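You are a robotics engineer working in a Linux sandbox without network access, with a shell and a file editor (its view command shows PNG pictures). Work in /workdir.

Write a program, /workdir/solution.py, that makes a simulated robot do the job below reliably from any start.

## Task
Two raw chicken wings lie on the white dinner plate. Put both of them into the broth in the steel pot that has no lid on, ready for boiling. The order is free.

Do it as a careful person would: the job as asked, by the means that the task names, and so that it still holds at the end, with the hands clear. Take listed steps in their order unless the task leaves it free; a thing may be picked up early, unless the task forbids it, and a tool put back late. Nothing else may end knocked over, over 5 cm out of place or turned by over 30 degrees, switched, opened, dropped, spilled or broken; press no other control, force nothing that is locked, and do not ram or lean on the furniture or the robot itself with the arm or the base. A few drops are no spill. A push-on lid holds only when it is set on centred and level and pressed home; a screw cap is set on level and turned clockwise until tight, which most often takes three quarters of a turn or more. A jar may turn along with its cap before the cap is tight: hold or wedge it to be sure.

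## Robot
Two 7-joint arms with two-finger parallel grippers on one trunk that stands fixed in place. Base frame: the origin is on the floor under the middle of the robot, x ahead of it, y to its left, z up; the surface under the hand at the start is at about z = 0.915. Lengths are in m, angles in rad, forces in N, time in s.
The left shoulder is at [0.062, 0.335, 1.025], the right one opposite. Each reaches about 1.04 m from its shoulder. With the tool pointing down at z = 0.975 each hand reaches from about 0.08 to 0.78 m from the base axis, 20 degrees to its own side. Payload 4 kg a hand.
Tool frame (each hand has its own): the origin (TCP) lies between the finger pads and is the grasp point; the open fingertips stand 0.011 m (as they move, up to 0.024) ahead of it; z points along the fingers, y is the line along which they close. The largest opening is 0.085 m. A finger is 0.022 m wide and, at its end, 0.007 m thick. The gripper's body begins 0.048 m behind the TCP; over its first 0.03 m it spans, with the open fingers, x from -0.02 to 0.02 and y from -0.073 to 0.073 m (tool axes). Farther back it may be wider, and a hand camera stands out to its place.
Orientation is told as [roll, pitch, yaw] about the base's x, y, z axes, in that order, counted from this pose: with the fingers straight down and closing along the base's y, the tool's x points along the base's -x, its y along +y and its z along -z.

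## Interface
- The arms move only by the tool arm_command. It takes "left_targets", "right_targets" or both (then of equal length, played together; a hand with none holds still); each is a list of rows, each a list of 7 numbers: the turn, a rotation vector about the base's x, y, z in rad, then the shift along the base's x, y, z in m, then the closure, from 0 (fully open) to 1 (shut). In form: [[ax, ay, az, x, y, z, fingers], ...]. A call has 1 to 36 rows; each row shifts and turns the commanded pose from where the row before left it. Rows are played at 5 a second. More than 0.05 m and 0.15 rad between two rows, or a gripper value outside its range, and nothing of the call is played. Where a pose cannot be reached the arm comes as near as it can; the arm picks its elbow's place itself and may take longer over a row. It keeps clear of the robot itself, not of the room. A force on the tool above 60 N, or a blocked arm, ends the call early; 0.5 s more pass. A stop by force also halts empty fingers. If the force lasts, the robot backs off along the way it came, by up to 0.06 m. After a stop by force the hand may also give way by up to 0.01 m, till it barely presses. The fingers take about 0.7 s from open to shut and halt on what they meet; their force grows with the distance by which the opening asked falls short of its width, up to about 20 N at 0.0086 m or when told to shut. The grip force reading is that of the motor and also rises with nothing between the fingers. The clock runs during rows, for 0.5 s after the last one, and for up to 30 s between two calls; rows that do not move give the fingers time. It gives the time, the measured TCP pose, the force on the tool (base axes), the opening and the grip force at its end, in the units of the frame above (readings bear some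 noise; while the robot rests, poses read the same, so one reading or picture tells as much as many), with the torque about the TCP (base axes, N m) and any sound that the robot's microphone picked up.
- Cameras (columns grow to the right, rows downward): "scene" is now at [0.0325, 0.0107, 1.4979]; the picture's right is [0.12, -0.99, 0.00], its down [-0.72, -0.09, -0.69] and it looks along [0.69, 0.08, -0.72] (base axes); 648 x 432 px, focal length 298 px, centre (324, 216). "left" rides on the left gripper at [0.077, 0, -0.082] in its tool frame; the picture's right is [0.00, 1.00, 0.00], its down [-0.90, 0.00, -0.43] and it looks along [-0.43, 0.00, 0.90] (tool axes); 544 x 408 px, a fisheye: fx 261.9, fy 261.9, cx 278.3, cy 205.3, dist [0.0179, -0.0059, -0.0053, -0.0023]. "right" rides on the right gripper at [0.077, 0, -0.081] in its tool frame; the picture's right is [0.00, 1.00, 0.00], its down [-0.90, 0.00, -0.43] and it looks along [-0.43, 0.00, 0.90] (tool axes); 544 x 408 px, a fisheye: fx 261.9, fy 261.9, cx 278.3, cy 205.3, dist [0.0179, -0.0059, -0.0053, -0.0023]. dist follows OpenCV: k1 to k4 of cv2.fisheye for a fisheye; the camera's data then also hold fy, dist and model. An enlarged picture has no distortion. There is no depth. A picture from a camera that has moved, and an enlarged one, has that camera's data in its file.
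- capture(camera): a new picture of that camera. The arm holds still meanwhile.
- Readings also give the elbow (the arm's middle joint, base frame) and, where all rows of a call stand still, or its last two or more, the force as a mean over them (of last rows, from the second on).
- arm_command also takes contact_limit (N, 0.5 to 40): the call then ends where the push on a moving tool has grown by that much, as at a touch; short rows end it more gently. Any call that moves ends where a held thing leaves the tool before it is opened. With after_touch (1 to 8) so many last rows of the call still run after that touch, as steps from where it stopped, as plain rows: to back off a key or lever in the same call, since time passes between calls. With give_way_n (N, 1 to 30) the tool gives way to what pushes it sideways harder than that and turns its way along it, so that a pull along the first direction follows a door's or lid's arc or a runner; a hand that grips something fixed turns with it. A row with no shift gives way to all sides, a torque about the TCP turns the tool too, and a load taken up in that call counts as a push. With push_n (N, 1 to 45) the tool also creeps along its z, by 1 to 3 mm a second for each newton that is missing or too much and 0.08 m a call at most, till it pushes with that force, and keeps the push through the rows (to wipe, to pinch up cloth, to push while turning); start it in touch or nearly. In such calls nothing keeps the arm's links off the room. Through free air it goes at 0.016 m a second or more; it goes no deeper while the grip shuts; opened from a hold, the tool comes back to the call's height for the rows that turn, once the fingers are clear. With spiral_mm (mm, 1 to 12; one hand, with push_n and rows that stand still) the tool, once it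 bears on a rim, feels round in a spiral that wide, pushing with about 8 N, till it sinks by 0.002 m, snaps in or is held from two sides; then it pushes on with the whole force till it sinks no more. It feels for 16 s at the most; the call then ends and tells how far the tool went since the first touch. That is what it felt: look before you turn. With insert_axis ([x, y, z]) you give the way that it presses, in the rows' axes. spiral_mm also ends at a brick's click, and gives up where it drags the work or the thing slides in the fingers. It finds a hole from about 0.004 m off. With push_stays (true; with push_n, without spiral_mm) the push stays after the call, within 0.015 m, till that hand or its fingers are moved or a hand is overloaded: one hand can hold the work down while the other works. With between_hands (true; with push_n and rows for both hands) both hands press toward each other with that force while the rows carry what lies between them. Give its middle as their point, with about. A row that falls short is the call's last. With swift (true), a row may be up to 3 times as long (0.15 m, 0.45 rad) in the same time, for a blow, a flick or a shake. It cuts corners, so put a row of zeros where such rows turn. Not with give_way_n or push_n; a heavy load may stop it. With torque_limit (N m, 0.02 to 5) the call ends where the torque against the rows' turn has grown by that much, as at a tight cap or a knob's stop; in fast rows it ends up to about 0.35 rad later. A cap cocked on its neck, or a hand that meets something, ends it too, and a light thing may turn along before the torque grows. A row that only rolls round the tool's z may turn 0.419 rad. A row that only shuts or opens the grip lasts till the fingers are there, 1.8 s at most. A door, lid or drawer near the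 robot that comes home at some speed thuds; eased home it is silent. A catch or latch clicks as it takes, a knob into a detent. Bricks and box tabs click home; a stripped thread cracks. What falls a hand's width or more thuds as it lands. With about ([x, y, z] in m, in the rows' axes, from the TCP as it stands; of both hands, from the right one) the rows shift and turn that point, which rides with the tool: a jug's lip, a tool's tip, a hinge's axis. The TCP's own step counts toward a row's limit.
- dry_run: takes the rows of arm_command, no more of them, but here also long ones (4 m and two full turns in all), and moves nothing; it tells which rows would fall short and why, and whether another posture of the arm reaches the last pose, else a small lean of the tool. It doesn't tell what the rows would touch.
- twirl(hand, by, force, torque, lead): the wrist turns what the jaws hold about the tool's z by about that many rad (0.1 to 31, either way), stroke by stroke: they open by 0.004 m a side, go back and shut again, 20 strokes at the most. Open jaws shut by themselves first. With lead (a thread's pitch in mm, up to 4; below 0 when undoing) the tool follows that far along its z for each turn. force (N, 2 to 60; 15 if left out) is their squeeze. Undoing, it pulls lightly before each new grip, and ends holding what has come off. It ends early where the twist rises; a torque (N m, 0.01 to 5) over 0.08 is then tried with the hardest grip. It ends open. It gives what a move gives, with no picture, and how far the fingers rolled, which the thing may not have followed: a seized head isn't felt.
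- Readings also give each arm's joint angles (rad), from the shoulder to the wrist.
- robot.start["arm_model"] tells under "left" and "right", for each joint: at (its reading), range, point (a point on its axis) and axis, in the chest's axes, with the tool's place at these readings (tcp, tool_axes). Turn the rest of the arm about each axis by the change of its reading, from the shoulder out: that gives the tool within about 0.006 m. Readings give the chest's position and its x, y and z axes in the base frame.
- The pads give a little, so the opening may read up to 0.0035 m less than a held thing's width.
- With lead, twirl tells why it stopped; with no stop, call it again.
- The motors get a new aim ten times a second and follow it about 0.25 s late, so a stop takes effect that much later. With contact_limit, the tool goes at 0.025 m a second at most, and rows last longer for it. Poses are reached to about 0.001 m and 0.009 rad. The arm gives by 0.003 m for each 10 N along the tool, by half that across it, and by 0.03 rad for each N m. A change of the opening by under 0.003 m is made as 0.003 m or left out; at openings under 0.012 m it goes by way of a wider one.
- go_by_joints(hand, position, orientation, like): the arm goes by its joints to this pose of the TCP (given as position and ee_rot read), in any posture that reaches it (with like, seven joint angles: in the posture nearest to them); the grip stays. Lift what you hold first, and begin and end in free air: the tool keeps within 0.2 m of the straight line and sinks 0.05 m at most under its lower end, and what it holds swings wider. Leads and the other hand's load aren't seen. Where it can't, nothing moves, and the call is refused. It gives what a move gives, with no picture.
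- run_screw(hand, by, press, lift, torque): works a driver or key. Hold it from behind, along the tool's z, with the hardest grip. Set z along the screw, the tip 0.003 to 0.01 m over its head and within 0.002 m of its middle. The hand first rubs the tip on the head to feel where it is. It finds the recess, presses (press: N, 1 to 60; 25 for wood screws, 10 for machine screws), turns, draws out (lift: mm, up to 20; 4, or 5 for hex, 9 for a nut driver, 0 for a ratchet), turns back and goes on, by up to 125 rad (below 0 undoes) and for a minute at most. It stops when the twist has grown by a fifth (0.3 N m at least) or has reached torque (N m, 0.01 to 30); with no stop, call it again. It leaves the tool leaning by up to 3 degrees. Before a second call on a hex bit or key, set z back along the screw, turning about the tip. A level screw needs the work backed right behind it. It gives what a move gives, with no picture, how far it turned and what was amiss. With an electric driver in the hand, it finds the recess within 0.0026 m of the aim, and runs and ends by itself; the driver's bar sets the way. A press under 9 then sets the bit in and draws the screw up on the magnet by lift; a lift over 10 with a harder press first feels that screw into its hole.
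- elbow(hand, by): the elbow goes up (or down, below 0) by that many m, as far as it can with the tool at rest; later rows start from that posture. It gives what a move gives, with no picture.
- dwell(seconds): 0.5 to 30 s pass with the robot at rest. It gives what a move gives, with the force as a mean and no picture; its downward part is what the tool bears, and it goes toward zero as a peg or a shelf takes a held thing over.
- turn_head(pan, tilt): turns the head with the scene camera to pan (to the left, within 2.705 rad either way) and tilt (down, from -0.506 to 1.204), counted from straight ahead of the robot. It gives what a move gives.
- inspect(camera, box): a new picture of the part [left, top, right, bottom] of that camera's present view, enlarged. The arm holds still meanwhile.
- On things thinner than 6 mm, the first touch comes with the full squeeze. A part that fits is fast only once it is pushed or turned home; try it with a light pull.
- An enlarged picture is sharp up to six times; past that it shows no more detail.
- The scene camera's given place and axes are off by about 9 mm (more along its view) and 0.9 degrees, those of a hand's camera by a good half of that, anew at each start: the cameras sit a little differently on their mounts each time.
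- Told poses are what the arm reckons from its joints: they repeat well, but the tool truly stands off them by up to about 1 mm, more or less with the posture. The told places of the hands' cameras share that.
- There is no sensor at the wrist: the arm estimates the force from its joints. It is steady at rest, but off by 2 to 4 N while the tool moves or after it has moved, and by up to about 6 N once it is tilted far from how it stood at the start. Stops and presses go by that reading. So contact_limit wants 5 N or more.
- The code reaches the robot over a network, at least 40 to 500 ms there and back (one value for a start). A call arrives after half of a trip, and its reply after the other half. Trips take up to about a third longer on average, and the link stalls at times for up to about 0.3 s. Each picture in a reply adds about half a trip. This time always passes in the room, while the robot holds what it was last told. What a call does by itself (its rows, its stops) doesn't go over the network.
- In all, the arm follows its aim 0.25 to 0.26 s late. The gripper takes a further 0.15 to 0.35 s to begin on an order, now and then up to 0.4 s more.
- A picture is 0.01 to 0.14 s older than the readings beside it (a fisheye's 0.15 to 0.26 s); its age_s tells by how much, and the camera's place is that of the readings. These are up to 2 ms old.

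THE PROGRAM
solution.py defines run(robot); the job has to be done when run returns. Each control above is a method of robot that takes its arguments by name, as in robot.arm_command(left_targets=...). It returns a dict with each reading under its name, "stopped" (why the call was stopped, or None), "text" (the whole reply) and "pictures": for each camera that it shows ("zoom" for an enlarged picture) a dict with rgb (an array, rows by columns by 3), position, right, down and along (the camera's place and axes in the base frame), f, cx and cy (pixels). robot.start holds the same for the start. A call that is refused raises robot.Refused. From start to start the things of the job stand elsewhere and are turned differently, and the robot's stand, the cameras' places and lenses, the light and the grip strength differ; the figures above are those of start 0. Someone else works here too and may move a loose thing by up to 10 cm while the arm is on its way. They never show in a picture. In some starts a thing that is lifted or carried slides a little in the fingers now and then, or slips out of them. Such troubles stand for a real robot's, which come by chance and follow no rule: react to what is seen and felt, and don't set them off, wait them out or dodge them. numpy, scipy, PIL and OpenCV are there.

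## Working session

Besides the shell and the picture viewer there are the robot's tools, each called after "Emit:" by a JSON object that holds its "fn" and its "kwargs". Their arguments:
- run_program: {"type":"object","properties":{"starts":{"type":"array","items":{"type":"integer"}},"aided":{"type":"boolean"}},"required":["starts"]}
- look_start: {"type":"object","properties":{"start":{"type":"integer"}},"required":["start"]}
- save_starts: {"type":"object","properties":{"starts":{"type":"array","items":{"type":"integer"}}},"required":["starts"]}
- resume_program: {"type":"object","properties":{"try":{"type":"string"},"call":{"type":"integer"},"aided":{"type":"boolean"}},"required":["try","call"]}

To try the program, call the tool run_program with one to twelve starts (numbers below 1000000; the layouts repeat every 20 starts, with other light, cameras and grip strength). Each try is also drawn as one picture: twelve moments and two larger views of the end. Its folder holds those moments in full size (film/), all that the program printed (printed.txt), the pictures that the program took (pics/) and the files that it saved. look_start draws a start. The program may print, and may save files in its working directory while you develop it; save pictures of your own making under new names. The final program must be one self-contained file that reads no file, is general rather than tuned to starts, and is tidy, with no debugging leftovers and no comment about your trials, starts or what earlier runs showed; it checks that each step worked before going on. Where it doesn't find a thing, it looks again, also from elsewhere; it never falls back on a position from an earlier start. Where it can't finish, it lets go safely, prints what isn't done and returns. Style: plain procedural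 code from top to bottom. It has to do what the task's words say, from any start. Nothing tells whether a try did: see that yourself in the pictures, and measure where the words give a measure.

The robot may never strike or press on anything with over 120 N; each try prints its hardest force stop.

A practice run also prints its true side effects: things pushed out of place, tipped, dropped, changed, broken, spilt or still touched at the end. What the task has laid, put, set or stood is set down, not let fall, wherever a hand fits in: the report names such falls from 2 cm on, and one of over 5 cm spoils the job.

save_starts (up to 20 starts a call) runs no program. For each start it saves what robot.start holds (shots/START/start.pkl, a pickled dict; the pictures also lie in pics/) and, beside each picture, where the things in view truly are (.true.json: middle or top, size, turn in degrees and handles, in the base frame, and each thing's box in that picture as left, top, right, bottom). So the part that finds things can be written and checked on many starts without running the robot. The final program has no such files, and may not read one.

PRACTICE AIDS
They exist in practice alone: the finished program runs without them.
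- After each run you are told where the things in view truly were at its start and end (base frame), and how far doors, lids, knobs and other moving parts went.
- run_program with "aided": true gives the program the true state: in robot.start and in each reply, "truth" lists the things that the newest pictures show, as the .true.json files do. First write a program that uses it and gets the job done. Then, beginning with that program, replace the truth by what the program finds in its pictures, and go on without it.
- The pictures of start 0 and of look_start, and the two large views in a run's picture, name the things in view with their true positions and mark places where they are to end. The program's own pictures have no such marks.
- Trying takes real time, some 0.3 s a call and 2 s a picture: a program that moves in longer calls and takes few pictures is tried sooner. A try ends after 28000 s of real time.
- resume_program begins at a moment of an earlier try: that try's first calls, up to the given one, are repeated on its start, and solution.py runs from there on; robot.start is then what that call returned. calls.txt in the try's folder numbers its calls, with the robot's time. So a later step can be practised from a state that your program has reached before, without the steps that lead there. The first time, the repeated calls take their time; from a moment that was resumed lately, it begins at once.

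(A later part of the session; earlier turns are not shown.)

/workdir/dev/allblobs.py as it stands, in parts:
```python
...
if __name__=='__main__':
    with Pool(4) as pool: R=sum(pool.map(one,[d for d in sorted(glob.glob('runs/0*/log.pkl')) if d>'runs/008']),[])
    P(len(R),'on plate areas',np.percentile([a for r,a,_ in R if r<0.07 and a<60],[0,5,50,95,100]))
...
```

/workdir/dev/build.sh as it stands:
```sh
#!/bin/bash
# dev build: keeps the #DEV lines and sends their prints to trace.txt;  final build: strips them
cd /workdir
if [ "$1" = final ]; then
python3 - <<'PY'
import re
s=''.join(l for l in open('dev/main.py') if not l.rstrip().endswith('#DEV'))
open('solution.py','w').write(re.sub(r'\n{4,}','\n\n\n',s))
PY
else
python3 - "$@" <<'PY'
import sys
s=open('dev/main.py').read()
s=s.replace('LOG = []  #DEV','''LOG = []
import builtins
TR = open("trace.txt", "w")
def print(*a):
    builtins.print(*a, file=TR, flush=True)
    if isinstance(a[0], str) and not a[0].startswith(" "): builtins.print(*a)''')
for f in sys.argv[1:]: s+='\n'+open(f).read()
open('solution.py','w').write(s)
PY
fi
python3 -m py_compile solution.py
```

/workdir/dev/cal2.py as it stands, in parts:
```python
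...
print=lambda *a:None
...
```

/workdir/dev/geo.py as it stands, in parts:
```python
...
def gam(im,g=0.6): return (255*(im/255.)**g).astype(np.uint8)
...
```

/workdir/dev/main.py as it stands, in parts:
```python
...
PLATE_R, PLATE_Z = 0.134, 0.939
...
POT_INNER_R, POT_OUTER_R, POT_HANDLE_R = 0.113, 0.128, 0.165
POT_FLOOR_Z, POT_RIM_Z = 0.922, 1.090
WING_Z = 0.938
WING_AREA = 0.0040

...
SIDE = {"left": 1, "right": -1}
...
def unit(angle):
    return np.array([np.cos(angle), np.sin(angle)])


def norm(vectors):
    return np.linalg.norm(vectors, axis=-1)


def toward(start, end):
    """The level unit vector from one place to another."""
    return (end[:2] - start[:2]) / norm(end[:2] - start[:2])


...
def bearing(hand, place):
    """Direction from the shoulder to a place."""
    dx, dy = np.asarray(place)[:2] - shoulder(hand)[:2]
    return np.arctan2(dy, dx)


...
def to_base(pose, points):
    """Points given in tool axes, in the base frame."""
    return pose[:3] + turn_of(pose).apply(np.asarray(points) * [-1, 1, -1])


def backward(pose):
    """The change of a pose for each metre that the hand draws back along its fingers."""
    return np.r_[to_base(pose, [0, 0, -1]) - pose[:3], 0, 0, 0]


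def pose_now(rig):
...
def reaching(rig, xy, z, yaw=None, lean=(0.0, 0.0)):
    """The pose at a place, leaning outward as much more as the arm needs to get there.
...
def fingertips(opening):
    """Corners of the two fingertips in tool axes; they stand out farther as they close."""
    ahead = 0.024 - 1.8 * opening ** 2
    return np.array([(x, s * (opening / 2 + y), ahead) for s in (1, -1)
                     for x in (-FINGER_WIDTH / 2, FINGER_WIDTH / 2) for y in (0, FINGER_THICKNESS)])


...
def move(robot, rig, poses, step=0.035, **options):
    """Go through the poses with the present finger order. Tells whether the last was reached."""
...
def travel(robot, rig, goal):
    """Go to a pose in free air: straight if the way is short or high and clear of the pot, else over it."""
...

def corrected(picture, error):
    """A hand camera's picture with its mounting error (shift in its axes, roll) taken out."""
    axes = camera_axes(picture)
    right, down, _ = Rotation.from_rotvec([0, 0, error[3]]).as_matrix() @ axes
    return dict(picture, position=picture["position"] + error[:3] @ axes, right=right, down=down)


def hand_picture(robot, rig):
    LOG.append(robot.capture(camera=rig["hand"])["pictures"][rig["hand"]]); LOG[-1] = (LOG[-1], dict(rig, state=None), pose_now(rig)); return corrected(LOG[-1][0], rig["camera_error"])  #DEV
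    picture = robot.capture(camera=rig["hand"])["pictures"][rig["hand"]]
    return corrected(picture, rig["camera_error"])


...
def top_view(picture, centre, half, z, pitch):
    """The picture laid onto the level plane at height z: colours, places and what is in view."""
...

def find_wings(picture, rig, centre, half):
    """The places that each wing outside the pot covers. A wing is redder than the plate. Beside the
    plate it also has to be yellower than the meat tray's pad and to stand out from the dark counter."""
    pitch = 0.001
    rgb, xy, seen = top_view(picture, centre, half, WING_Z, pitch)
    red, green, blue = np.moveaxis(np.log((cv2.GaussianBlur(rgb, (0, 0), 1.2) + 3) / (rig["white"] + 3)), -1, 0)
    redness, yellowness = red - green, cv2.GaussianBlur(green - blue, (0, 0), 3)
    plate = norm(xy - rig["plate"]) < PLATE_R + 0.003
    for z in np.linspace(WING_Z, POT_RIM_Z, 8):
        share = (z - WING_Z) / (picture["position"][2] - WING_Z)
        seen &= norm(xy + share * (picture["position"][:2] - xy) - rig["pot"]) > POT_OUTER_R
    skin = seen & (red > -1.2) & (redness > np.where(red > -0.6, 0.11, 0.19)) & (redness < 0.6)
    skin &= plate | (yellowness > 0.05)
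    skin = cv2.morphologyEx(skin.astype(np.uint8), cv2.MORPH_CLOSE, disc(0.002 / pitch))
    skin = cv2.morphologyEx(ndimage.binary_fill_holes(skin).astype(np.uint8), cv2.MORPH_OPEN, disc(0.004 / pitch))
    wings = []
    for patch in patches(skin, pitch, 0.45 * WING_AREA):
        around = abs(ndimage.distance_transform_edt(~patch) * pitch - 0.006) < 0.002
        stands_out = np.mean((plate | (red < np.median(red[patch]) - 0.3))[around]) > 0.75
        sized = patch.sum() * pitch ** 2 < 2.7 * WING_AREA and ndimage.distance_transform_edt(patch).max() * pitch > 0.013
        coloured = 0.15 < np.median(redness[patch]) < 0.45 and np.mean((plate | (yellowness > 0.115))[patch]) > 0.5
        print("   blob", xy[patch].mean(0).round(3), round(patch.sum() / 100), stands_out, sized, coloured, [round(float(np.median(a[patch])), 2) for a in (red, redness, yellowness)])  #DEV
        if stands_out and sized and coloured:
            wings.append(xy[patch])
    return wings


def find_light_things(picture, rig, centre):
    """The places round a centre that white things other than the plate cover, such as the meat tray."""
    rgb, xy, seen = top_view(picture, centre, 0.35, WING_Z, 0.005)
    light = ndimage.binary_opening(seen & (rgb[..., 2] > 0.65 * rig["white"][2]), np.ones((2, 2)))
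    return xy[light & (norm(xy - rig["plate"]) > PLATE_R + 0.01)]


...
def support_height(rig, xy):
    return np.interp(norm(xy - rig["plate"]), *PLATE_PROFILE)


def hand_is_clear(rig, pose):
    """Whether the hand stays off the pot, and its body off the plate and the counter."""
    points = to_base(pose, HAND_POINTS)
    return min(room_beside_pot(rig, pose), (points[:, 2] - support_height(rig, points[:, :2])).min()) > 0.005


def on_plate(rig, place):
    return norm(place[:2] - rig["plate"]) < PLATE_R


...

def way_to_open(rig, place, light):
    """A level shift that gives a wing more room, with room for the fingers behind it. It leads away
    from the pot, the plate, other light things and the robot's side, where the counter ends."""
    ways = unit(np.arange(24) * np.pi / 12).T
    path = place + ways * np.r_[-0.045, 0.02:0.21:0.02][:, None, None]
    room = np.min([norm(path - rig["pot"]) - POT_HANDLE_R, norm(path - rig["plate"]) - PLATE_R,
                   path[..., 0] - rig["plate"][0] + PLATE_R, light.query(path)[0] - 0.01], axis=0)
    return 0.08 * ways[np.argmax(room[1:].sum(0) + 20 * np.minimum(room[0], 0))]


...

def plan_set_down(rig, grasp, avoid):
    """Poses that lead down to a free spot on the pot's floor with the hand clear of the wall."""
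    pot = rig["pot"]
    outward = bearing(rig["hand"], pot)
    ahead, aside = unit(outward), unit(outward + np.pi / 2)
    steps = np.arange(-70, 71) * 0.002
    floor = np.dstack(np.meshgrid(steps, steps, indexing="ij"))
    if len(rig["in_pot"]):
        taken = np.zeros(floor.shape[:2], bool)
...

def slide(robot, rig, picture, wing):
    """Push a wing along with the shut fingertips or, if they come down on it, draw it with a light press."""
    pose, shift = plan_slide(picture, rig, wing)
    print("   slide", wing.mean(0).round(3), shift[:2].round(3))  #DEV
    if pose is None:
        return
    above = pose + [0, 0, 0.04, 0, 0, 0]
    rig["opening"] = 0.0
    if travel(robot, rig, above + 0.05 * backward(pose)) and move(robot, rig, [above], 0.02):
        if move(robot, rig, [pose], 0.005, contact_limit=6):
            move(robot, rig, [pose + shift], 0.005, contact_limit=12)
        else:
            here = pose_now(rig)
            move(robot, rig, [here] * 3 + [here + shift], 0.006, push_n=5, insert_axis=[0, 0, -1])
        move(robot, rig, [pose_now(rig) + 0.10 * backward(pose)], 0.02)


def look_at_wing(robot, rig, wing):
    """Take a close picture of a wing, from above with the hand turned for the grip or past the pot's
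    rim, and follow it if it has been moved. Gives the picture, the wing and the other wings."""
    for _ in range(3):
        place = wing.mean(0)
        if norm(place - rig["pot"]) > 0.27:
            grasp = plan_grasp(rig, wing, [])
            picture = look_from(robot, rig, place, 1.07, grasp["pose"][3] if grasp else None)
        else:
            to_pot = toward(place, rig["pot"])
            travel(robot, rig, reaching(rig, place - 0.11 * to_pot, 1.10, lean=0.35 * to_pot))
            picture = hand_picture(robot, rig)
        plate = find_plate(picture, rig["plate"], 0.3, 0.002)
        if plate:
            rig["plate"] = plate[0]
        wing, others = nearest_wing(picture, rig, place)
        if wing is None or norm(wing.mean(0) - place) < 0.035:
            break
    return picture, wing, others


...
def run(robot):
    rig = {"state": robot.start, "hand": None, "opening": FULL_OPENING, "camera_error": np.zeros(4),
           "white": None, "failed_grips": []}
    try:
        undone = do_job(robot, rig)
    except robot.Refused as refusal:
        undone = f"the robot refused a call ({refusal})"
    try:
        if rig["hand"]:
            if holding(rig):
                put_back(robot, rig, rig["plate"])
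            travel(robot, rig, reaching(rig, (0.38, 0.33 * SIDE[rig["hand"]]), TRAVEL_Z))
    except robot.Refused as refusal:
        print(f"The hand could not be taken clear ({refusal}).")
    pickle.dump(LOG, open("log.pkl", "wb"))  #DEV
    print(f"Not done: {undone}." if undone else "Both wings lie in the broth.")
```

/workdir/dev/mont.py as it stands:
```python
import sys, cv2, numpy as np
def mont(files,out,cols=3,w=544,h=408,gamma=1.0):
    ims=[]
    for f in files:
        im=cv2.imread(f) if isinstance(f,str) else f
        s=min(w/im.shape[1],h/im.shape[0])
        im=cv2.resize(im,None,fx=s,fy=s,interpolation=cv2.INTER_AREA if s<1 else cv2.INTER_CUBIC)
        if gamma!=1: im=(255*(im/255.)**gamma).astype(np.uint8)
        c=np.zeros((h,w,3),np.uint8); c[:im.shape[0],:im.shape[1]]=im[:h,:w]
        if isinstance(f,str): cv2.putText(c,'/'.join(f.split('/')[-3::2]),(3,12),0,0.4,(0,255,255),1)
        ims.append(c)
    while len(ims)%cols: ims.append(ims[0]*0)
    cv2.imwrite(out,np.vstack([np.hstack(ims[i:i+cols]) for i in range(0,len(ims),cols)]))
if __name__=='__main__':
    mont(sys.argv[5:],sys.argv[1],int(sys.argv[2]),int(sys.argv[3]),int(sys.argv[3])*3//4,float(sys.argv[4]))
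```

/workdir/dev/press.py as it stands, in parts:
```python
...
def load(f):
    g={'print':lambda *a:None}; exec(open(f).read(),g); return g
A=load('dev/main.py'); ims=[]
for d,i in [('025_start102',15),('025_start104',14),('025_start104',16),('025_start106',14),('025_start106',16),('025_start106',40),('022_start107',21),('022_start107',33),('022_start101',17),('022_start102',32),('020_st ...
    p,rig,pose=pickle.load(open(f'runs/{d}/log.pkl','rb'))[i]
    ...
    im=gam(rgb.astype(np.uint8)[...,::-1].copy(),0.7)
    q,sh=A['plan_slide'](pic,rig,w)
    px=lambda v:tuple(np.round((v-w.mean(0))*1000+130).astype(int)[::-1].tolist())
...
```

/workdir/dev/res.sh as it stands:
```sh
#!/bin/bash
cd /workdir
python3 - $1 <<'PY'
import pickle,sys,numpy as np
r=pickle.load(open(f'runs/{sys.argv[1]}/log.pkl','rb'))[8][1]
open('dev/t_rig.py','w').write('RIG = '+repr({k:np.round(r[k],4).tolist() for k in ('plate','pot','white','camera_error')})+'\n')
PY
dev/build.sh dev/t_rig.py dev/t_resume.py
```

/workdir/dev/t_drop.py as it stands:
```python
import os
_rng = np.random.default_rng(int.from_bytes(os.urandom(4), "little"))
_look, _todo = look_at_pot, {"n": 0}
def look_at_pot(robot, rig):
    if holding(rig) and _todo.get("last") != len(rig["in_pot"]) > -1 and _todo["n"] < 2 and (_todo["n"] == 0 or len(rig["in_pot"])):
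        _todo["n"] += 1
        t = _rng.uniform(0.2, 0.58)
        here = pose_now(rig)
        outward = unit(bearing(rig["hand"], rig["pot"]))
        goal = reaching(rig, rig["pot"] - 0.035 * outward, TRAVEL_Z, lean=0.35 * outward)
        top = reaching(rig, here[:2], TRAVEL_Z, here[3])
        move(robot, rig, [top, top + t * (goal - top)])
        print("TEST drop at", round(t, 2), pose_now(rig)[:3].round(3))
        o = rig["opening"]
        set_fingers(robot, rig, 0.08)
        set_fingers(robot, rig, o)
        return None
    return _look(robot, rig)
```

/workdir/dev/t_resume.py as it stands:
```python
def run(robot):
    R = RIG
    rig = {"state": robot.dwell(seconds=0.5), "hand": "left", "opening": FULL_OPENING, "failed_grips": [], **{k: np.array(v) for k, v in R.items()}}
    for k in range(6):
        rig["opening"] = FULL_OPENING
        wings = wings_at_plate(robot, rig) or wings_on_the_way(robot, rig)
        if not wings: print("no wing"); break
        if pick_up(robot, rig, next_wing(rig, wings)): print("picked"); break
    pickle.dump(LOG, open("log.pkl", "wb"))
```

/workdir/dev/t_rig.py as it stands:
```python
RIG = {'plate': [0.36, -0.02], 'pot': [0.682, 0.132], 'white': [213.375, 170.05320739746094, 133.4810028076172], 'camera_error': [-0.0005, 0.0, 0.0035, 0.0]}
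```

Emit:
{"fn": "resume_program", "kwargs": {"try": "025_start104", "call": 54}}

```text
start 104: the program ran to its end; ended at 254 s after 65 calls; force stops 0; side effects: none; picture: runs/027_start104/film.png
truly, at the start (base frame, m): chicken wing middle [0.414, -0.12, 0.938]; stock pot middle [0.68, 0.033, 1.003], turned -90.0 degrees; chicken wing middle [0.317, -0.122, 0.936]; dinner plate middle [0.36, -0.12, 0.927], turned -90.0 degrees; salt canister lid middle [0.789, 0.327, 1.06], turned -28.0 degrees; trivet middle [0.62, 0.64, 0.924], turned -90.0 degrees; red salt canister middle [0.789, 0.327, 0.989], turned -28.0 degrees
truly, at the end (base frame, m): stock pot middle [0.68, 0.033, 1.003], turned -90.0 degrees; chicken wing middle [0.637, 0.188, 0.93]; red salt canister middle [0.789, 0.327, 0.989], turned -28.0 degrees; salt canister lid middle [0.789, 0.327, 1.06], turned -28.0 degrees; dinner plate middle [0.36, -0.12, 0.927], turned -90.0 degrees; blue ceramic salt pig middle [0.895, 0.341, 0.996], turned -90.0 degrees; trivet middle [0.62, 0.64, 0.924], turned -90.0 degrees; foam meat tray middle [0.623, -0.281, 0.938], turned -97.0 degrees; soaked meat pad middle [0.622, -0.283, 0.923], its own corners [[0.566, -0.141, 0.921], [0.529, -0.397, 0.921], [0.669, -0.42, 0.928], [0.707, -0.168, 0.925]], 100% lying open
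truly, parts that move: top pantry drawers pan drawer slides from 0 (shut) to 475 (open) mm: 0 at the start, 0 to 0 on the way, 0 at the end; left rear knob turns from 180 (shut) to 0 (open) degrees: 180 at the start, 180 to 180 on the way, 180 at the end; left front knob turns from 180 (shut) to 0 (open) degrees: 180 at the start, 180 to 180 on the way, 180 at the end; timer start button slides from 0 (shut) to 4 (open) mm: -0 at the start, -0 to -0 on the way, -0 at the end; middle pantry drawers pan drawer slides from 0 (shut) to 475 (open) mm: 0 at the start, 0 to 0 on the way, 0 at the end
```

```bash
cd /workdir && dev/res.sh 025_start106
```

```text
(no output)
```

Emit:
{"fn": "resume_program", "kwargs": {"try": "025_start106", "call": 54}}

```text
start 106: the program ran to its end; ended at 179 s after 42 calls; force stops 0; side effects: wing is still touched; picture: runs/028_start106/film.png
truly, at the start (base frame, m): chicken wing middle [0.414, -0.02, 0.938]; stock pot middle [0.68, 0.133, 1.003], turned -90.0 degrees; chicken wing middle [0.317, -0.022, 0.936]; foam meat tray middle [0.623, -0.181, 0.938], turned -97.0 degrees; soaked meat pad middle [0.622, -0.183, 0.922], its own corners [[0.566, -0.041, 0.921], [0.529, -0.297, 0.921], [0.669, -0.32, 0.928], [0.708, -0.068, 0.925]], 100% lying open; dinner plate middle [0.36, -0.02, 0.927], turned -90.0 degrees; tongs middle [0.656, -0.545, 0.93], turned 0.0 degrees; salt canister lid middle [0.789, 0.427, 1.06], turned -28.0 degrees; top pantry drawers pan drawer middle [0.447, -0.08, 0.782], slid to 0.0 (shut 0.0, open 0.475)
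truly, at the end (base frame, m): stock pot middle [0.68, 0.133, 1.003], turned -90.0 degrees; chicken wing middle [0.499, 0.221, 1.027]; dinner plate middle [0.36, -0.02, 0.927], turned -90.0 degrees; salt canister lid middle [0.789, 0.427, 1.06], turned -28.0 degrees; red salt canister middle [0.789, 0.427, 0.989], turned -28.0 degrees; top pantry drawers pan drawer middle [0.447, -0.08, 0.782], slid to 0.0 (shut 0.0, open 0.475); tongs middle [0.656, -0.545, 0.93], turned 0.0 degrees
truly, parts that move: top pantry drawers pan drawer slides from 0 (shut) to 475 (open) mm: 0 at the start, 0 to 0 on the way, 0 at the end; left rear knob turns from 180 (shut) to 0 (open) degrees: 180 at the start, 180 to 180 on the way, 180 at the end; left front knob turns from 180 (shut) to 0 (open) degrees: 180 at the start, 180 to 180 on the way, 180 at the end; middle pantry drawers pan drawer slides from 0 (shut) to 475 (open) mm: 0 at the start, 0 to 0 on the way, 0 at the end; timer start button slides from 0 (shut) to 4 (open) mm: -0 at the start, -0 to -0 on the way, -0 at the end
picked
```

```bash
cd /workdir && for r in 026 027 028; do python3 dev/summ.py $r | cut -c1-700; done
```

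```text
026_start102 253.0 g(0.492,0.072)  slide [0.521 0.073] [-0.021 0.077]  slide [0.527 0.127] [0. 0.08] g(0.552,0.225)  slide [0.554 0.19 ] [0.04 0.069] g(0.596,0.258)  slide [0.614 0.238] [0.057 0.057] g(0.675,0.275) SLIP t221.7 [0.673, 0.284, 0.962] g(0.677,0.28)  slide [0.691 0.268] [0.069 0.04 ] 254.6 mo
027_start104 252.1  slide [ 0.546 -0.043] [-0.04 0.069] g(0.497,-0.008)  slide [0.528 0. ] [-0.021 0.077]  slide [0.525 0.062] [0. 0.08] g(0.527,0.151)  slide [0.544 0.121] [0.021 0.077] g(0.564,0.188)  slide [0.564 0.158] [0.04 0.069] g(0.552,0.194)  slide [0.58 0.168] [0.04 0.069] 254.1 mo
028_start106 179.2  slide [0.504 0.038] [-0.04 0.069]  slide [0.503 0.105] [-0.04 0.069] g(0.486,0.179)  slide [0.511 0.152] [-0.021 0.077] g(0.495,0.246) picked
```

```bash
cd /workdir && python3 - <<'EOF'
s=open('dev/main.py').read()
a=s.index('def way_to_open'); b=s.index('def plan_set_down')
s=s[:a]+'''def shifts_to_open(rig, place, light):
    """Level shifts that give a wing more room, best first. On the plate they lead into the well. Elsewhere
    they lead away from the pot, the plate and other light things, but not to the counter's edge."""
    if on_plate(rig, place):
        return [0.03 * toward(place, rig["plate"] + 0.03 * toward(rig["pot"], rig["plate"]))]
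    ways = unit(np.radians(np.arange(90, 271, 15))).T
    path = place + ways * np.linspace(0.02, 0.2, 10)[:, None, None]
    room = np.min([norm(path - rig["pot"]) - POT_HANDLE_R, norm(path - rig["plate"]) - PLATE_R,
                   path[..., 0] - rig["plate"][0] + PLATE_R, light.query(path)[0] - 0.01], axis=0)
    return 0.08 * ways[np.argsort(-room.sum(0))[:4]]


def plan_touch(rig, spot, shift):
    """A pose with the shut fingertips low at a spot, leaning clear of the pot all along a shift, or None."""
    low = np.r_[spot, support_height(rig, spot) + 0.009]
    for lean in np.arange(11) * 0.1:
        for turn in np.arange(7) * -0.4:
            yaw = bearing(rig["hand"], spot) + np.pi + turn * SIDE[rig["hand"]]
            pose = reaching(rig, spot, low[2], yaw, lean * toward(spot, rig["pot"]))
            pose[:3] += low - to_base(pose, fingertips(0).mean(0))
            if all(hand_is_clear(rig, pose + change) for change in (0, [0, 0, 0.04, 0, 0, 0], shift)):
                return pose
    return None


def plan_slide(picture, rig, wing):
    """First and last pose of a stroke that starts just behind a wing or on its trailing half, or None."""
    place = wing.mean(0)
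    light = KDTree(find_light_things(picture, rig, place))
    for level in shifts_to_open(rig, place, light):
        way, shift = level / norm(level), np.r_[level, 0, 0, 0, 0]
        spots = np.r_[wing, wing - 0.012 * way]
        along, across = ((spots - place) @ [way, way[::-1] * [1, -1]]).T
        on_a_rim = (abs(norm(spots - rig["plate"]) - 0.118) < 0.028) | (light.query(spots)[0] < 0.014)
        for off_pot in np.arange(0.155, 0.20, 0.005):
            usable = (norm(spots - rig["pot"]) > off_pot) & (along < -0.005) & (abs(across) < 0.03)
            k = np.argmin(np.where(usable, along + 2 * abs(across) + on_a_rim, np.inf))
            pose = plan_touch(rig, spots[k], shift) if usable[k] else None
            if pose is not None:
                return pose, pose + shift
    return None


'''+s[b:]
a=s.index('def slide('); b=s.index('def look_at_wing')
s=s[:a]+'''def slide(robot, rig, first, last):
    """Push a wing along with the shut fingertips or, if they come down on it, draw it with a light press."""
    print("   slide", first.round(3), (last - first)[:2].round(3))  #DEV
    above = first + [0, 0, 0.04, 0, 0, 0]
    rig["opening"] = 0.0
    if travel(robot, rig, above + 0.05 * backward(first)) and move(robot, rig, [above], 0.02):
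        if move(robot, rig, [first], 0.005, contact_limit=6):
            move(robot, rig, [last], 0.005, contact_limit=12)
        else:
            here = pose_now(rig)
            move(robot, rig, [here] * 3 + [here + last - first], 0.006, push_n=5, insert_axis=[0, 0, -1])
        move(robot, rig, [pose_now(rig) + 0.10 * backward(first)], 0.02)


'''+s[b:]
s=s.replace('''        slide(robot, rig, picture, wing)
''','''        stroke = plan_slide(picture, rig, wing)
        if stroke:
            slide(robot, rig, *stroke)
''')
open('dev/main.py','w').write(s)
p=open('dev/press.py').read()
p=p.replace("q,sh=A['plan_slide'](pic,rig,w)","t=time.time(); r=A['plan_slide'](pic,rig,w); print(round(time.time()-t,1),end=' '); q,sh=(r[0],r[1]-r[0]) if r else (None,np.zeros(6))")
p=p.replace("('020_start104',14),","('020_start104',14),('026_start102',3),('026_start102',5),('027_start104',5),('027_start104',7),('027_start104',9),")
open('dev/press.py','w').write(p)
EOF
python3 dev/press.py
```

```text
0.1 0.2 0.1 0.0 0.1 0.2 0.1 0.1 0.1 0.0 0.0 0.0 0.1 0.0 0.1 0.0 0.0 0.0 0.0 0.1 0.0 0.1 0.0 
```

View /workdir/dev/o.png

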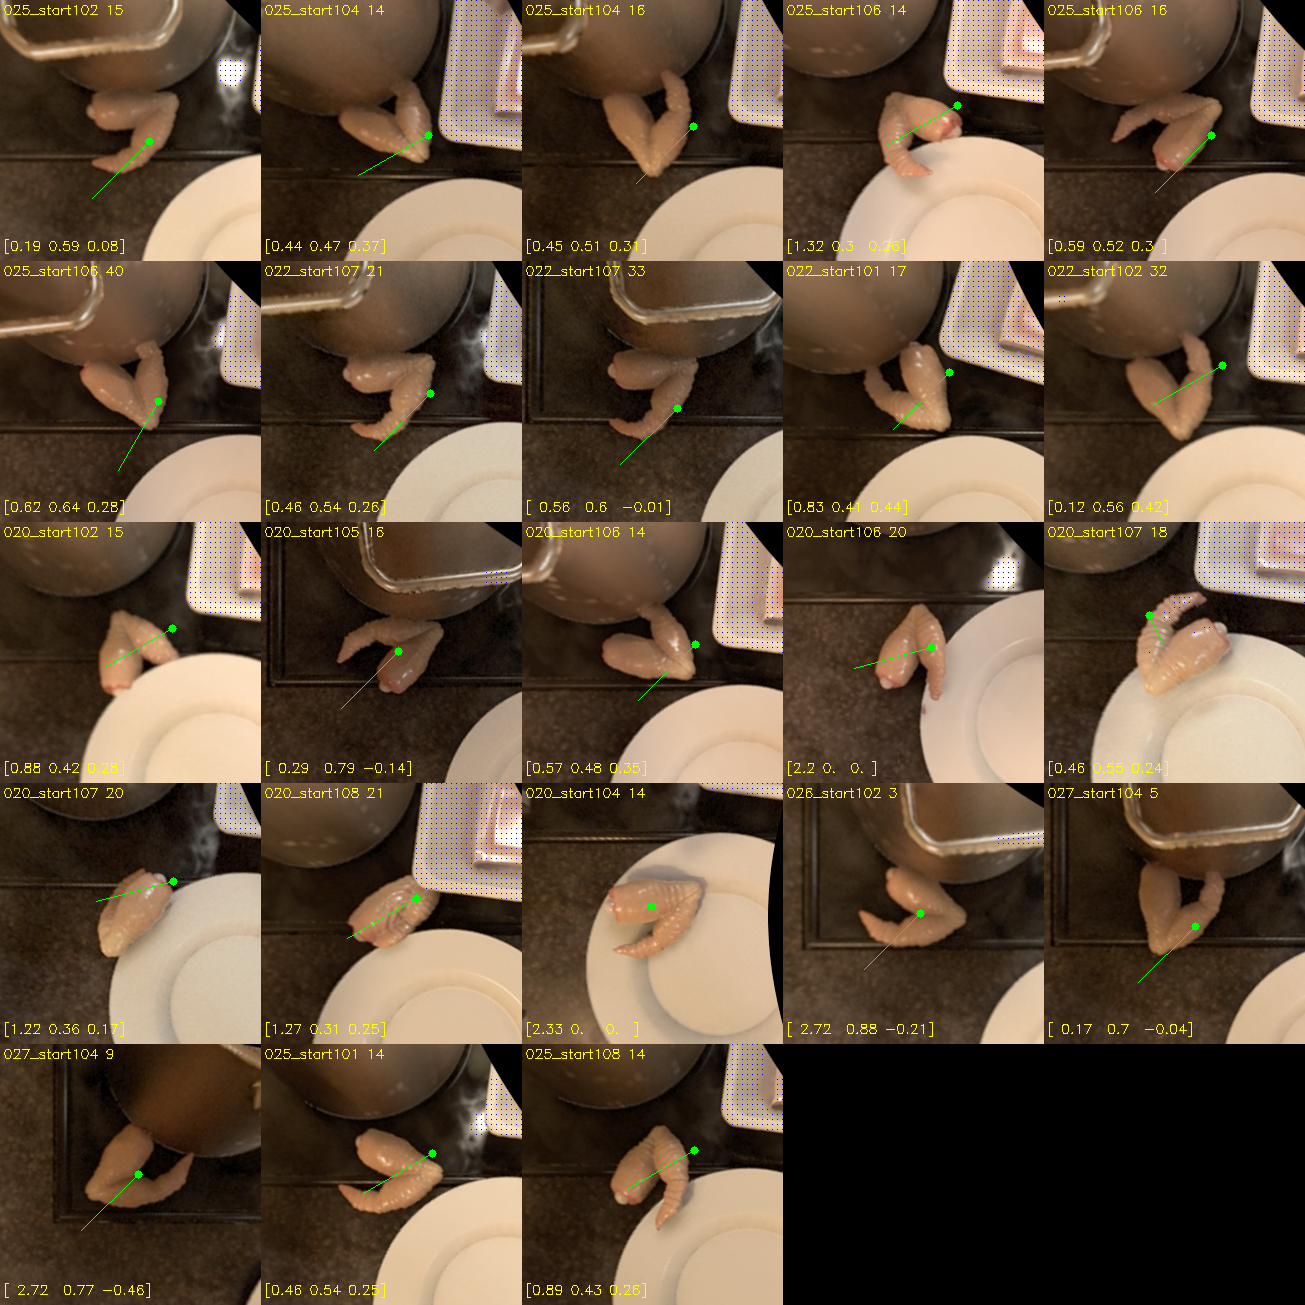

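```bash
cd /workdir && python3 - <<'EOF'
s=open('dev/main.py').read()
s=s.replace('''    """First and last pose of a stroke that starts just behind a wing or on its trailing half, or None."""''','''    """First and last pose of a new stroke from just behind a wing or from its trailing half, or None."""''')
s=s.replace('''(abs(across) < 0.03)''','''(abs(across) < 0.02)''')
s=s.replace('''            if pose is not None:
                return pose, pose + shift
''','''            if pose is not None and all(norm((pose - first)[:2]) + norm((pose + shift - last)[:2]) > 0.02
                                        for first, last in rig["strokes"]):
                return pose, pose + shift
''')
s=s.replace('''    rig["opening"] = 0.0
    if travel(robot, rig, above''','''    rig["opening"] = 0.0
    rig["strokes"].append((first, last))
    if travel(robot, rig, above''')
s=s.replace('''"failed_grips": []}''','''"failed_grips": [], "strokes": []}''')
s=s.replace('np.argsort(-room.sum(0))[:4]','np.argsort(-room.sum(0))[:6]')
open('dev/main.py','w').write(s)
EOF
sed -i 's/"failed_grips": \[\],/"failed_grips": [], "strokes": [],/' dev/t_resume.py; dev/res.sh 025_start102
```

```text
(no output)
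```

Emit:
{"fn": "resume_program", "kwargs": {"try": "025_start102", "call": 57}}

```text
start 102: the program ran to its end; ended at 171 s after 40 calls; force stops 0; side effects: wing is still touched; picture: runs/029_start102/film.png
truly, at the start (base frame, m): chicken wing middle [0.414, -0.07, 0.938]; stock pot middle [0.68, 0.083, 1.003], turned -90.0 degrees; chicken wing middle [0.317, -0.072, 0.936]; dinner plate middle [0.36, -0.07, 0.927], turned -90.0 degrees; salt canister lid middle [0.789, 0.377, 1.06], turned -28.0 degrees; red salt canister middle [0.789, 0.377, 0.989], turned -28.0 degrees
truly, at the end (base frame, m): stock pot middle [0.68, 0.083, 1.003], turned -90.0 degrees; chicken wing middle [0.486, 0.163, 1.027]; dinner plate middle [0.36, -0.07, 0.927], turned -90.0 degrees; salt canister lid middle [0.789, 0.377, 1.06], turned -28.0 degrees; red salt canister middle [0.789, 0.377, 0.989], turned -28.0 degrees; top pantry drawers pan drawer middle [0.447, -0.13, 0.782], slid to 0.0 (shut 0.0, open 0.475); foam meat tray middle [0.623, -0.231, 0.938], turned -97.0 degrees; soaked meat pad middle [0.622, -0.233, 0.922], its own corners [[0.566, -0.091, 0.921], [0.529, -0.347, 0.921], [0.669, -0.37, 0.928], [0.708, -0.118, 0.925]], 100% lying open
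truly, parts that move: left rear knob turns from 180 (shut) to 0 (open) degrees: 180 at the start, 180 to 180 on the way, 180 at the end; left front knob turns from 180 (shut) to 0 (open) degrees: 180 at the start, 180 to 180 on the way, 180 at the end; top pantry drawers pan drawer slides from 0 (shut) to 475 (open) mm: 0 at the start, 0 to 0 on the way, 0 at the end; middle pantry drawers pan drawer slides from 0 (shut) to 475 (open) mm: 0 at the start, 0 to 0 on the way, 0 at the end
picked
```

```bash
cd /workdir && dev/res.sh 025_start104
```

```text
(no output)
```

Emit:
{"fn": "resume_program", "kwargs": {"try": "025_start104", "call": 54}}

```text
start 104: the program ran to its end; ended at 139 s after 18 calls; force stops 0; side effects: wing tray was pushed out of place; wing was dropped, not set down; chicken wing was let fall 26 cm into its place; picture: runs/030_start104/film.png
truly, at the start (base frame, m): chicken wing middle [0.414, -0.12, 0.938]; stock pot middle [0.68, 0.033, 1.003], turned -90.0 degrees; chicken wing middle [0.317, -0.122, 0.936]; dinner plate middle [0.36, -0.12, 0.927], turned -90.0 degrees; salt canister lid middle [0.789, 0.327, 1.06], turned -28.0 degrees; trivet middle [0.62, 0.64, 0.924], turned -90.0 degrees; red salt canister middle [0.789, 0.327, 0.989], turned -28.0 degrees
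truly, at the end (base frame, m): chicken wing middle [0.666, -0.005, 0.938]; stock pot middle [0.68, 0.033, 1.003], turned -90.0 degrees; chicken wing middle [0.549, -0.037, 0.93]; foam meat tray middle [0.574, -0.247, 0.938], turned -104.0 degrees; soaked meat pad middle [0.572, -0.248, 0.923], its own corners [[0.532, -0.101, 0.921], [0.468, -0.351, 0.921], [0.604, -0.39, 0.927], [0.669, -0.143, 0.925]], 100% lying open; dinner plate middle [0.36, -0.12, 0.927], turned -90.0 degrees; soup pot lid middle [0.863, -0.361, 1.141], turned -90.0 degrees; tall soup pot middle [0.863, -0.361, 1.016], turned -90.0 degrees; top pantry drawers pan drawer middle [0.447, -0.18, 0.782], slid to 0.0 (shut 0.0, open 0.475)
truly, parts that move: left rear knob turns from 180 (shut) to 0 (open) degrees: 180 at the start, 180 to 180 on the way, 180 at the end; left front knob turns from 180 (shut) to 0 (open) degrees: 180 at the start, 180 to 180 on the way, 180 at the end; top pantry drawers pan drawer slides from 0 (shut) to 475 (open) mm: 0 at the start, 0 to 0 on the way, 0 at the end
no wing
```

```bash
cd /workdir && for r in 029 030; do python3 dev/summ.py $r | cut -c1-900; done
```

```text
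029_start102 170.4 g(0.49,0.074)  slide [0.505 0.021 0.944 0.954 0.567 0.195] [-0.021 0.077]  slide [ 0.509 0.122 0.939 2.715 0.878 -0.196] [-0.057 0.057] touch0.958 g(0.498,0.185) picked
030_start104 blob  slide [ 0.547 -0.101 0.944 0.838 0.427 0.421] [-0.04 0.069] touch0.985 no wing
```

```bash
cd /workdir && python3 - <<'EOF'
s=open('dev/main.py').read()
s=s.replace('''        else:
            here = pose_now(rig)
            move(robot, rig, [here] * 3 + [here + last - first]''','''        elif pose_now(rig)[2] < first[2] + 0.026:
            here = pose_now(rig)
            move(robot, rig, [here] * 3 + [here + last - first]''')
s=s.replace('''    """Push a wing along with the shut fingertips or, if they come down on it, draw it with a light press."""''','''    """Push a wing along with the shut fingertips or, if they come down on it, draw it with a light press.
    If they meet something higher than a wing, they only draw back."""''')
s=s.replace('top_view(picture, centre, 0.35, WING_Z, 0.005)','top_view(picture, centre, 0.35, TRAY_RIM_Z, 0.005)')
s=s.replace('''    return xy[light & (norm(xy - rig["plate"]) > PLATE_R + 0.01)]''','''    return xy[light & (norm(xy - rig["plate"]) > PLATE_R + 0.015)]''')
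s=s.replace('''WING_Z = 0.938
''','''TRAY_RIM_Z = 0.960
WING_Z = 0.938
''')
open('dev/main.py','w').write(s)
EOF
dev/res.sh 025_start104
```

```text
(no output)
```

Emit:
{"fn": "resume_program", "kwargs": {"try": "025_start104", "call": 54}}

```text
start 104: the program ran to its end; ended at 247 s after 61 calls; force stops 0; side effects: wing is still touched; picture: runs/031_start104/film.png
truly, at the start (base frame, m): chicken wing middle [0.414, -0.12, 0.938]; stock pot middle [0.68, 0.033, 1.003], turned -90.0 degrees; chicken wing middle [0.317, -0.122, 0.936]; dinner plate middle [0.36, -0.12, 0.927], turned -90.0 degrees; salt canister lid middle [0.789, 0.327, 1.06], turned -28.0 degrees; trivet middle [0.62, 0.64, 0.924], turned -90.0 degrees; red salt canister middle [0.789, 0.327, 0.989], turned -28.0 degrees
truly, at the end (base frame, m): stock pot middle [0.68, 0.033, 1.003], turned -90.0 degrees; chicken wing middle [0.463, 0.172, 1.026]; dinner plate middle [0.36, -0.12, 0.927], turned -90.0 degrees; salt canister lid middle [0.789, 0.327, 1.06], turned -28.0 degrees; red salt canister middle [0.789, 0.327, 0.989], turned -28.0 degrees; foam meat tray middle [0.633, -0.31, 0.938], turned -113.0 degrees; soaked meat pad middle [0.629, -0.31, 0.923], its own corners [[0.615, -0.159, 0.921], [0.51, -0.396, 0.921], [0.64, -0.455, 0.927], [0.743, -0.222, 0.925]], 100% lying open; top pantry drawers pan drawer middle [0.447, -0.18, 0.782], slid to 0.0 (shut 0.0, open 0.475)
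truly, parts that move: left rear knob turns from 180 (shut) to 0 (open) degrees: 180 at the start, 180 to 180 on the way, 180 at the end; left front knob turns from 180 (shut) to 0 (open) degrees: 180 at the start, 180 to 180 on the way, 180 at the end; top pantry drawers pan drawer slides from 0 (shut) to 475 (open) mm: 0 at the start, 0 to 0 on the way, 0 at the end; middle pantry drawers pan drawer slides from 0 (shut) to 475 (open) mm: 0 at the start, 0 to 0 on the way, 0 at the end
picked
```

```bash
cd /workdir && python3 dev/summ.py 031 | cut -c1-900; python3 - <<'EOF'
import pickle,numpy as np
src=open('dev/main.py').read().replace('round(patch.sum() / 100), stands_out,','round(patch.sum() / 100), round(np.mean((plate | (red < np.median(red[patch]) - 0.3))[around]),2),')
A={}; exec(src,A)
for s in (105,107):
    L=pickle.load(open(f'runs/025_start{s}/log.pkl','rb'))
    for i in (13,14):
        p,rig,pose=L[i]; print(s,i,pose.round(2))
        A['find_wings'](A['corrected'](p,rig['camera_error']),rig,rig['plate']+[0.15,0.05],0.2)
EOF
cat dev/blobs2.py | head -40
```

```text
031_start104 247.1  slide [ 0.547 -0.101 0.944 0.838 0.427 0.421] [-0.04 0.069] touch0.984  slide [ 0.535 -0.103 0.944 0.824 0.443 0.405] [-0.021 0.077]  slide [ 0.497 -0.027 0.944 0.876 0.572 0.182] [0. 0.08]  slide [ 0.515 0.076 0.941 0.241 0.773 -0.207] [-0.057 0.057] touch0.958  slide [ 0.512 0.087 0.939 2.654 0.856 -0.278] [-0.057 0.057] g(0.498,0.146) picked
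105 13 [ 0.34 -0.03  1.15  2.22 -0.   -0.  ]
   blob [ 0.548 -0.024] 43 0.76 True True [-0.2, 0.26, 0.18]
105 14 [ 0.44 -0.09  1.1   2.31  0.28  0.21]
   blob [ 0.55  -0.023] 32 0.69 True True [-0.6, 0.26, 0.17]
107 13 [ 0.34 -0.08  1.15  2.16  0.    0.  ]
   blob [ 0.546 -0.077] 42 0.75 True True [-0.4, 0.27, 0.21]
107 14 [ 0.45 -0.14  1.1   2.26  0.33  0.15]
   blob [ 0.55  -0.072] 33 0.69 True True [-0.4, 0.27, 0.15]
import pickle,sys,numpy as np,cv2,glob
from scipy import ndimage
from multiprocessing import Pool
sys.path.insert(0,'dev')
import importlib.util
spec=importlib.util.spec_from_file_location('m','dev/main.py'); m=importlib.util.module_from_spec(spec); spec.loader.exec_module(m)
m.print=lambda *a:None
from geo import gam
norm=m.norm
def blobs(picture,rig,centre,half):
    pitch=0.001
    rgb, xy, seen = m.top_view(picture, centre, half, m.WING_Z, pitch)
    red, green, blue = np.moveaxis(np.log((cv2.GaussianBlur(rgb, (0, 0), 1.2) + 3) / (rig["white"] + 3)), -1, 0)
    redness, yellowness = red - green, cv2.GaussianBlur(green - blue, (0, 0), 3)
    for z in np.linspace(m.WING_Z, m.POT_RIM_Z, 8):
        share = (z - m.WING_Z) / (picture["position"][2] - m.WING_Z)
        seen &= norm(xy + share * (picture["position"][:2] - xy) - rig["pot"]) > m.POT_OUTER_R
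    skin = seen & (red > -1.2) & (redness > np.interp(red,[-0.9,-0.6],[0.21,0.11])) & (redness < 0.6)
    skin &= (yellowness > 0.05) | (norm(xy - rig["plate"]) < m.PLATE_R)
    skin = cv2.morphologyEx(skin.astype(np.uint8), cv2.MORPH_CLOSE, m.disc(2))
    skin = cv2.morphologyEx(ndimage.binary_fill_holes(skin).astype(np.uint8), cv2.MORPH_OPEN, m.disc(4))
    out=[]
    for patch in m.patches(skin, pitch, 0.45 * m.WING_AREA):
        length = max(cv2.minAreaRect(xy[patch].astype(np.float32))[1])
        d=ndimage.distance_transform_edt(~patch); ring=(d>4)&(d<9)
        onp=norm(xy - rig["plate"]) < m.PLATE_R+0.003
        apart=np.mean(onp[ring]|(red[ring]<np.median(red[patch])-0.3))
        c=xy[patch].mean(0); i,j=np.argwhere(patch).mean(0).astype(int)
        im=gam(np.clip(rgb,0,255).astype(np.uint8)[...,::-1].copy(),0.7)
        im[patch&~ndimage.binary_erosion(patch)]=(0,255,0)
        im=cv2.copyMakeBorder(im,70,70,70,70,0)[i:i+140,j:j+140][::-1,::-1]
        out.append(dict(c=c,rp=norm(c-rig['plate']),area=patch.sum()/100,length=length,red=np.median(red[patch]),redness=np.median(redness[patch]),r85=np.percentile(redness[patch],85),yel=np.median(yellowness[patch]),apart=apart,thick=ndimage.distance_transform_edt(patch).max(),im=im))
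    return out
def one(f):
    L=pickle.load(open(f,'rb')); out=[]; last=[]
    for i,(p,rig,pose) in enumerate(L):
        if rig.get('white') is None or pose[2]<1.06 or norm(pose[:2]-rig['pot'])<0.1 or rig['opening']<0.08: continue
        if any(norm(pose-q)<0.02 for q in last[-4:]) and i>24: continue
        last.append(pose)
        for b in blobs(m.corrected(p,rig['camera_error']),rig,(rig['plate']+rig['pot'])/2-[0.05,0],0.32):
```

```bash
cd /workdir && python3 - <<'EOF'
s=open('dev/main.py').read()
s=s.replace('''        on_a_rim = (abs(norm(spots - rig["plate"]) - 0.118) < 0.028) | (light.query(spots)[0] < 0.014)
''','''        fingers = spots + np.multiply.outer([0, 0.025], toward(rig["pot"], place))[:, None]
        on_a_rim = (abs(norm(spots - rig["plate"]) - 0.118) < 0.028) + (light.query(fingers)[0] < 0.016).sum(0)
''')
open('dev/main.py','w').write(s)
EOF
cat > dev/blobs3.py <<'EOF'
import pickle,glob,numpy as np,cv2,sys
from multiprocessing import Pool
sys.path.insert(0,'dev')
from mont import mont
from geo import gam
src=open('dev/main.py').read().replace('''        if stands_out and sized and coloured:
''','''        if sized and coloured: OUT.append((np.mean((plate | (red < np.median(red[patch]) - 0.3))[around]), xy[patch].mean(0), patch, rgb))
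        if stands_out and sized and coloured:
''')
A={'print':lambda *a:None,'OUT':[]}; exec(src,A); norm=A['norm']
def one(f):
    res=[];last=[]
    for i,(p,rig,pose) in enumerate(pickle.load(open(f,'rb'))):
        if rig.get('white') is None or pose[2]<1.06 or norm(pose[:2]-rig['pot'])<0.1 or rig['opening']<0.08: continue
        if any(norm(pose-q)<0.02 for q in last[-4:]) and i>24: continue
        last.append(pose); A['OUT'].clear()
        A['find_wings'](A['corrected'](p,rig['camera_error']),rig,(rig['plate']+rig['pot'])/2-[0.05,0],0.32)
        for v,c,patch,rgb in A['OUT']:
            if v<0.76:
                im=gam(np.clip(rgb,0,255).astype(np.uint8)[...,::-1].copy(),0.7)
                im[patch&~A['ndimage'].binary_erosion(patch)]=(0,255,0); a,b=np.argwhere(patch).mean(0).astype(int)
                im=cv2.copyMakeBorder(im,70,70,70,70,0)[a:a+140,b:b+140][::-1,::-1].copy()
                cv2.putText(im,f'{v:.2f} {f[5:8]}_{f.split("start")[1][:-8]}',(2,12),0,0.4,(0,255,255),1); res.append((v,im))
    return res
if __name__=='__main__':
    fs=[f for f in glob.glob('runs/0*/log.pkl') if int(f[5:8])>=9]
    R=sorted(sum(Pool(6).map(one,fs),[]),key=lambda r:-r[0]); print(len(fs),len(R))
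    mont([r[1] for r in R[:54]],'dev/o.png',9,140,140)
EOF
python3 dev/blobs3.py
```

```text
73 105
```

View /workdir/dev/o.png

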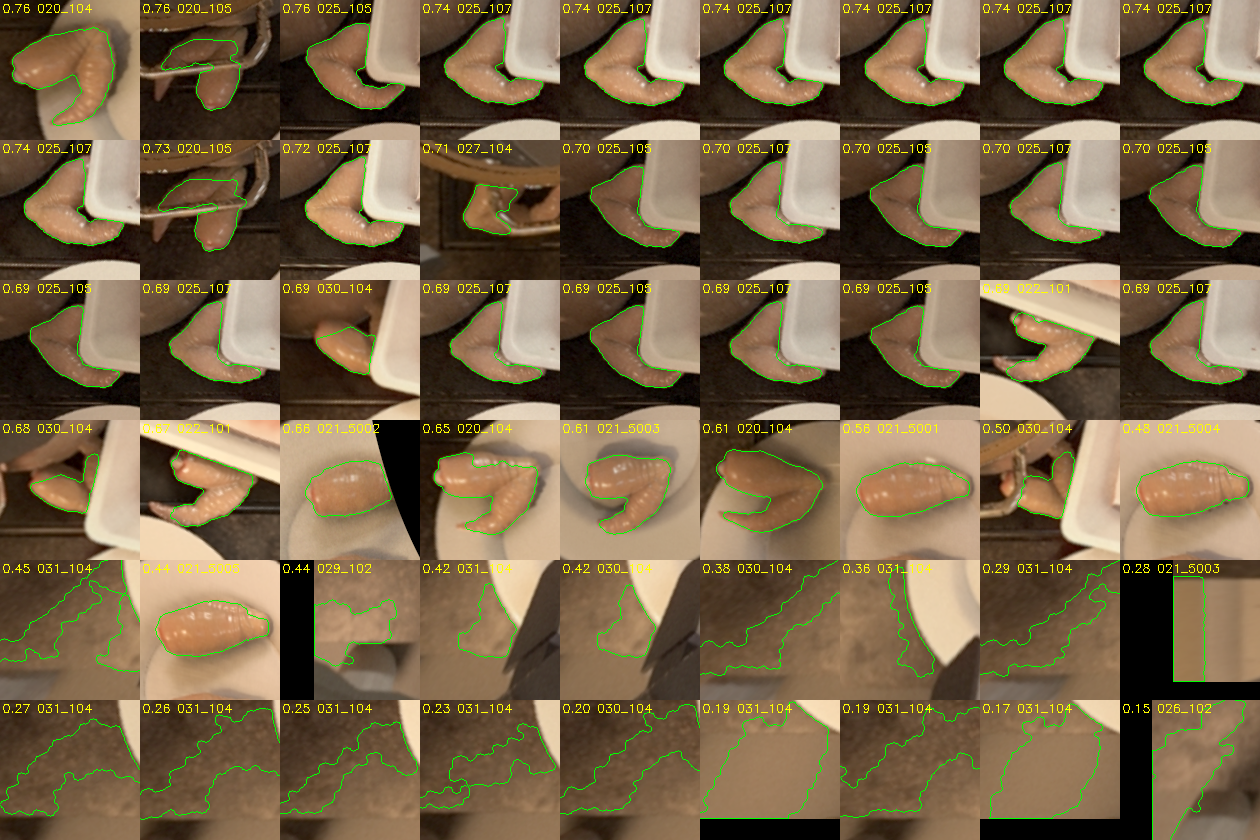

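```bash
cd /workdir && sed -i 's/- 0.3))\[around\]) > 0.75/- 0.3))[around]) > 0.6/' dev/main.py && grep -c 'around\]) > 0.6' dev/main.py && dev/build.sh dev/t_drop.py
```

```text
1
```

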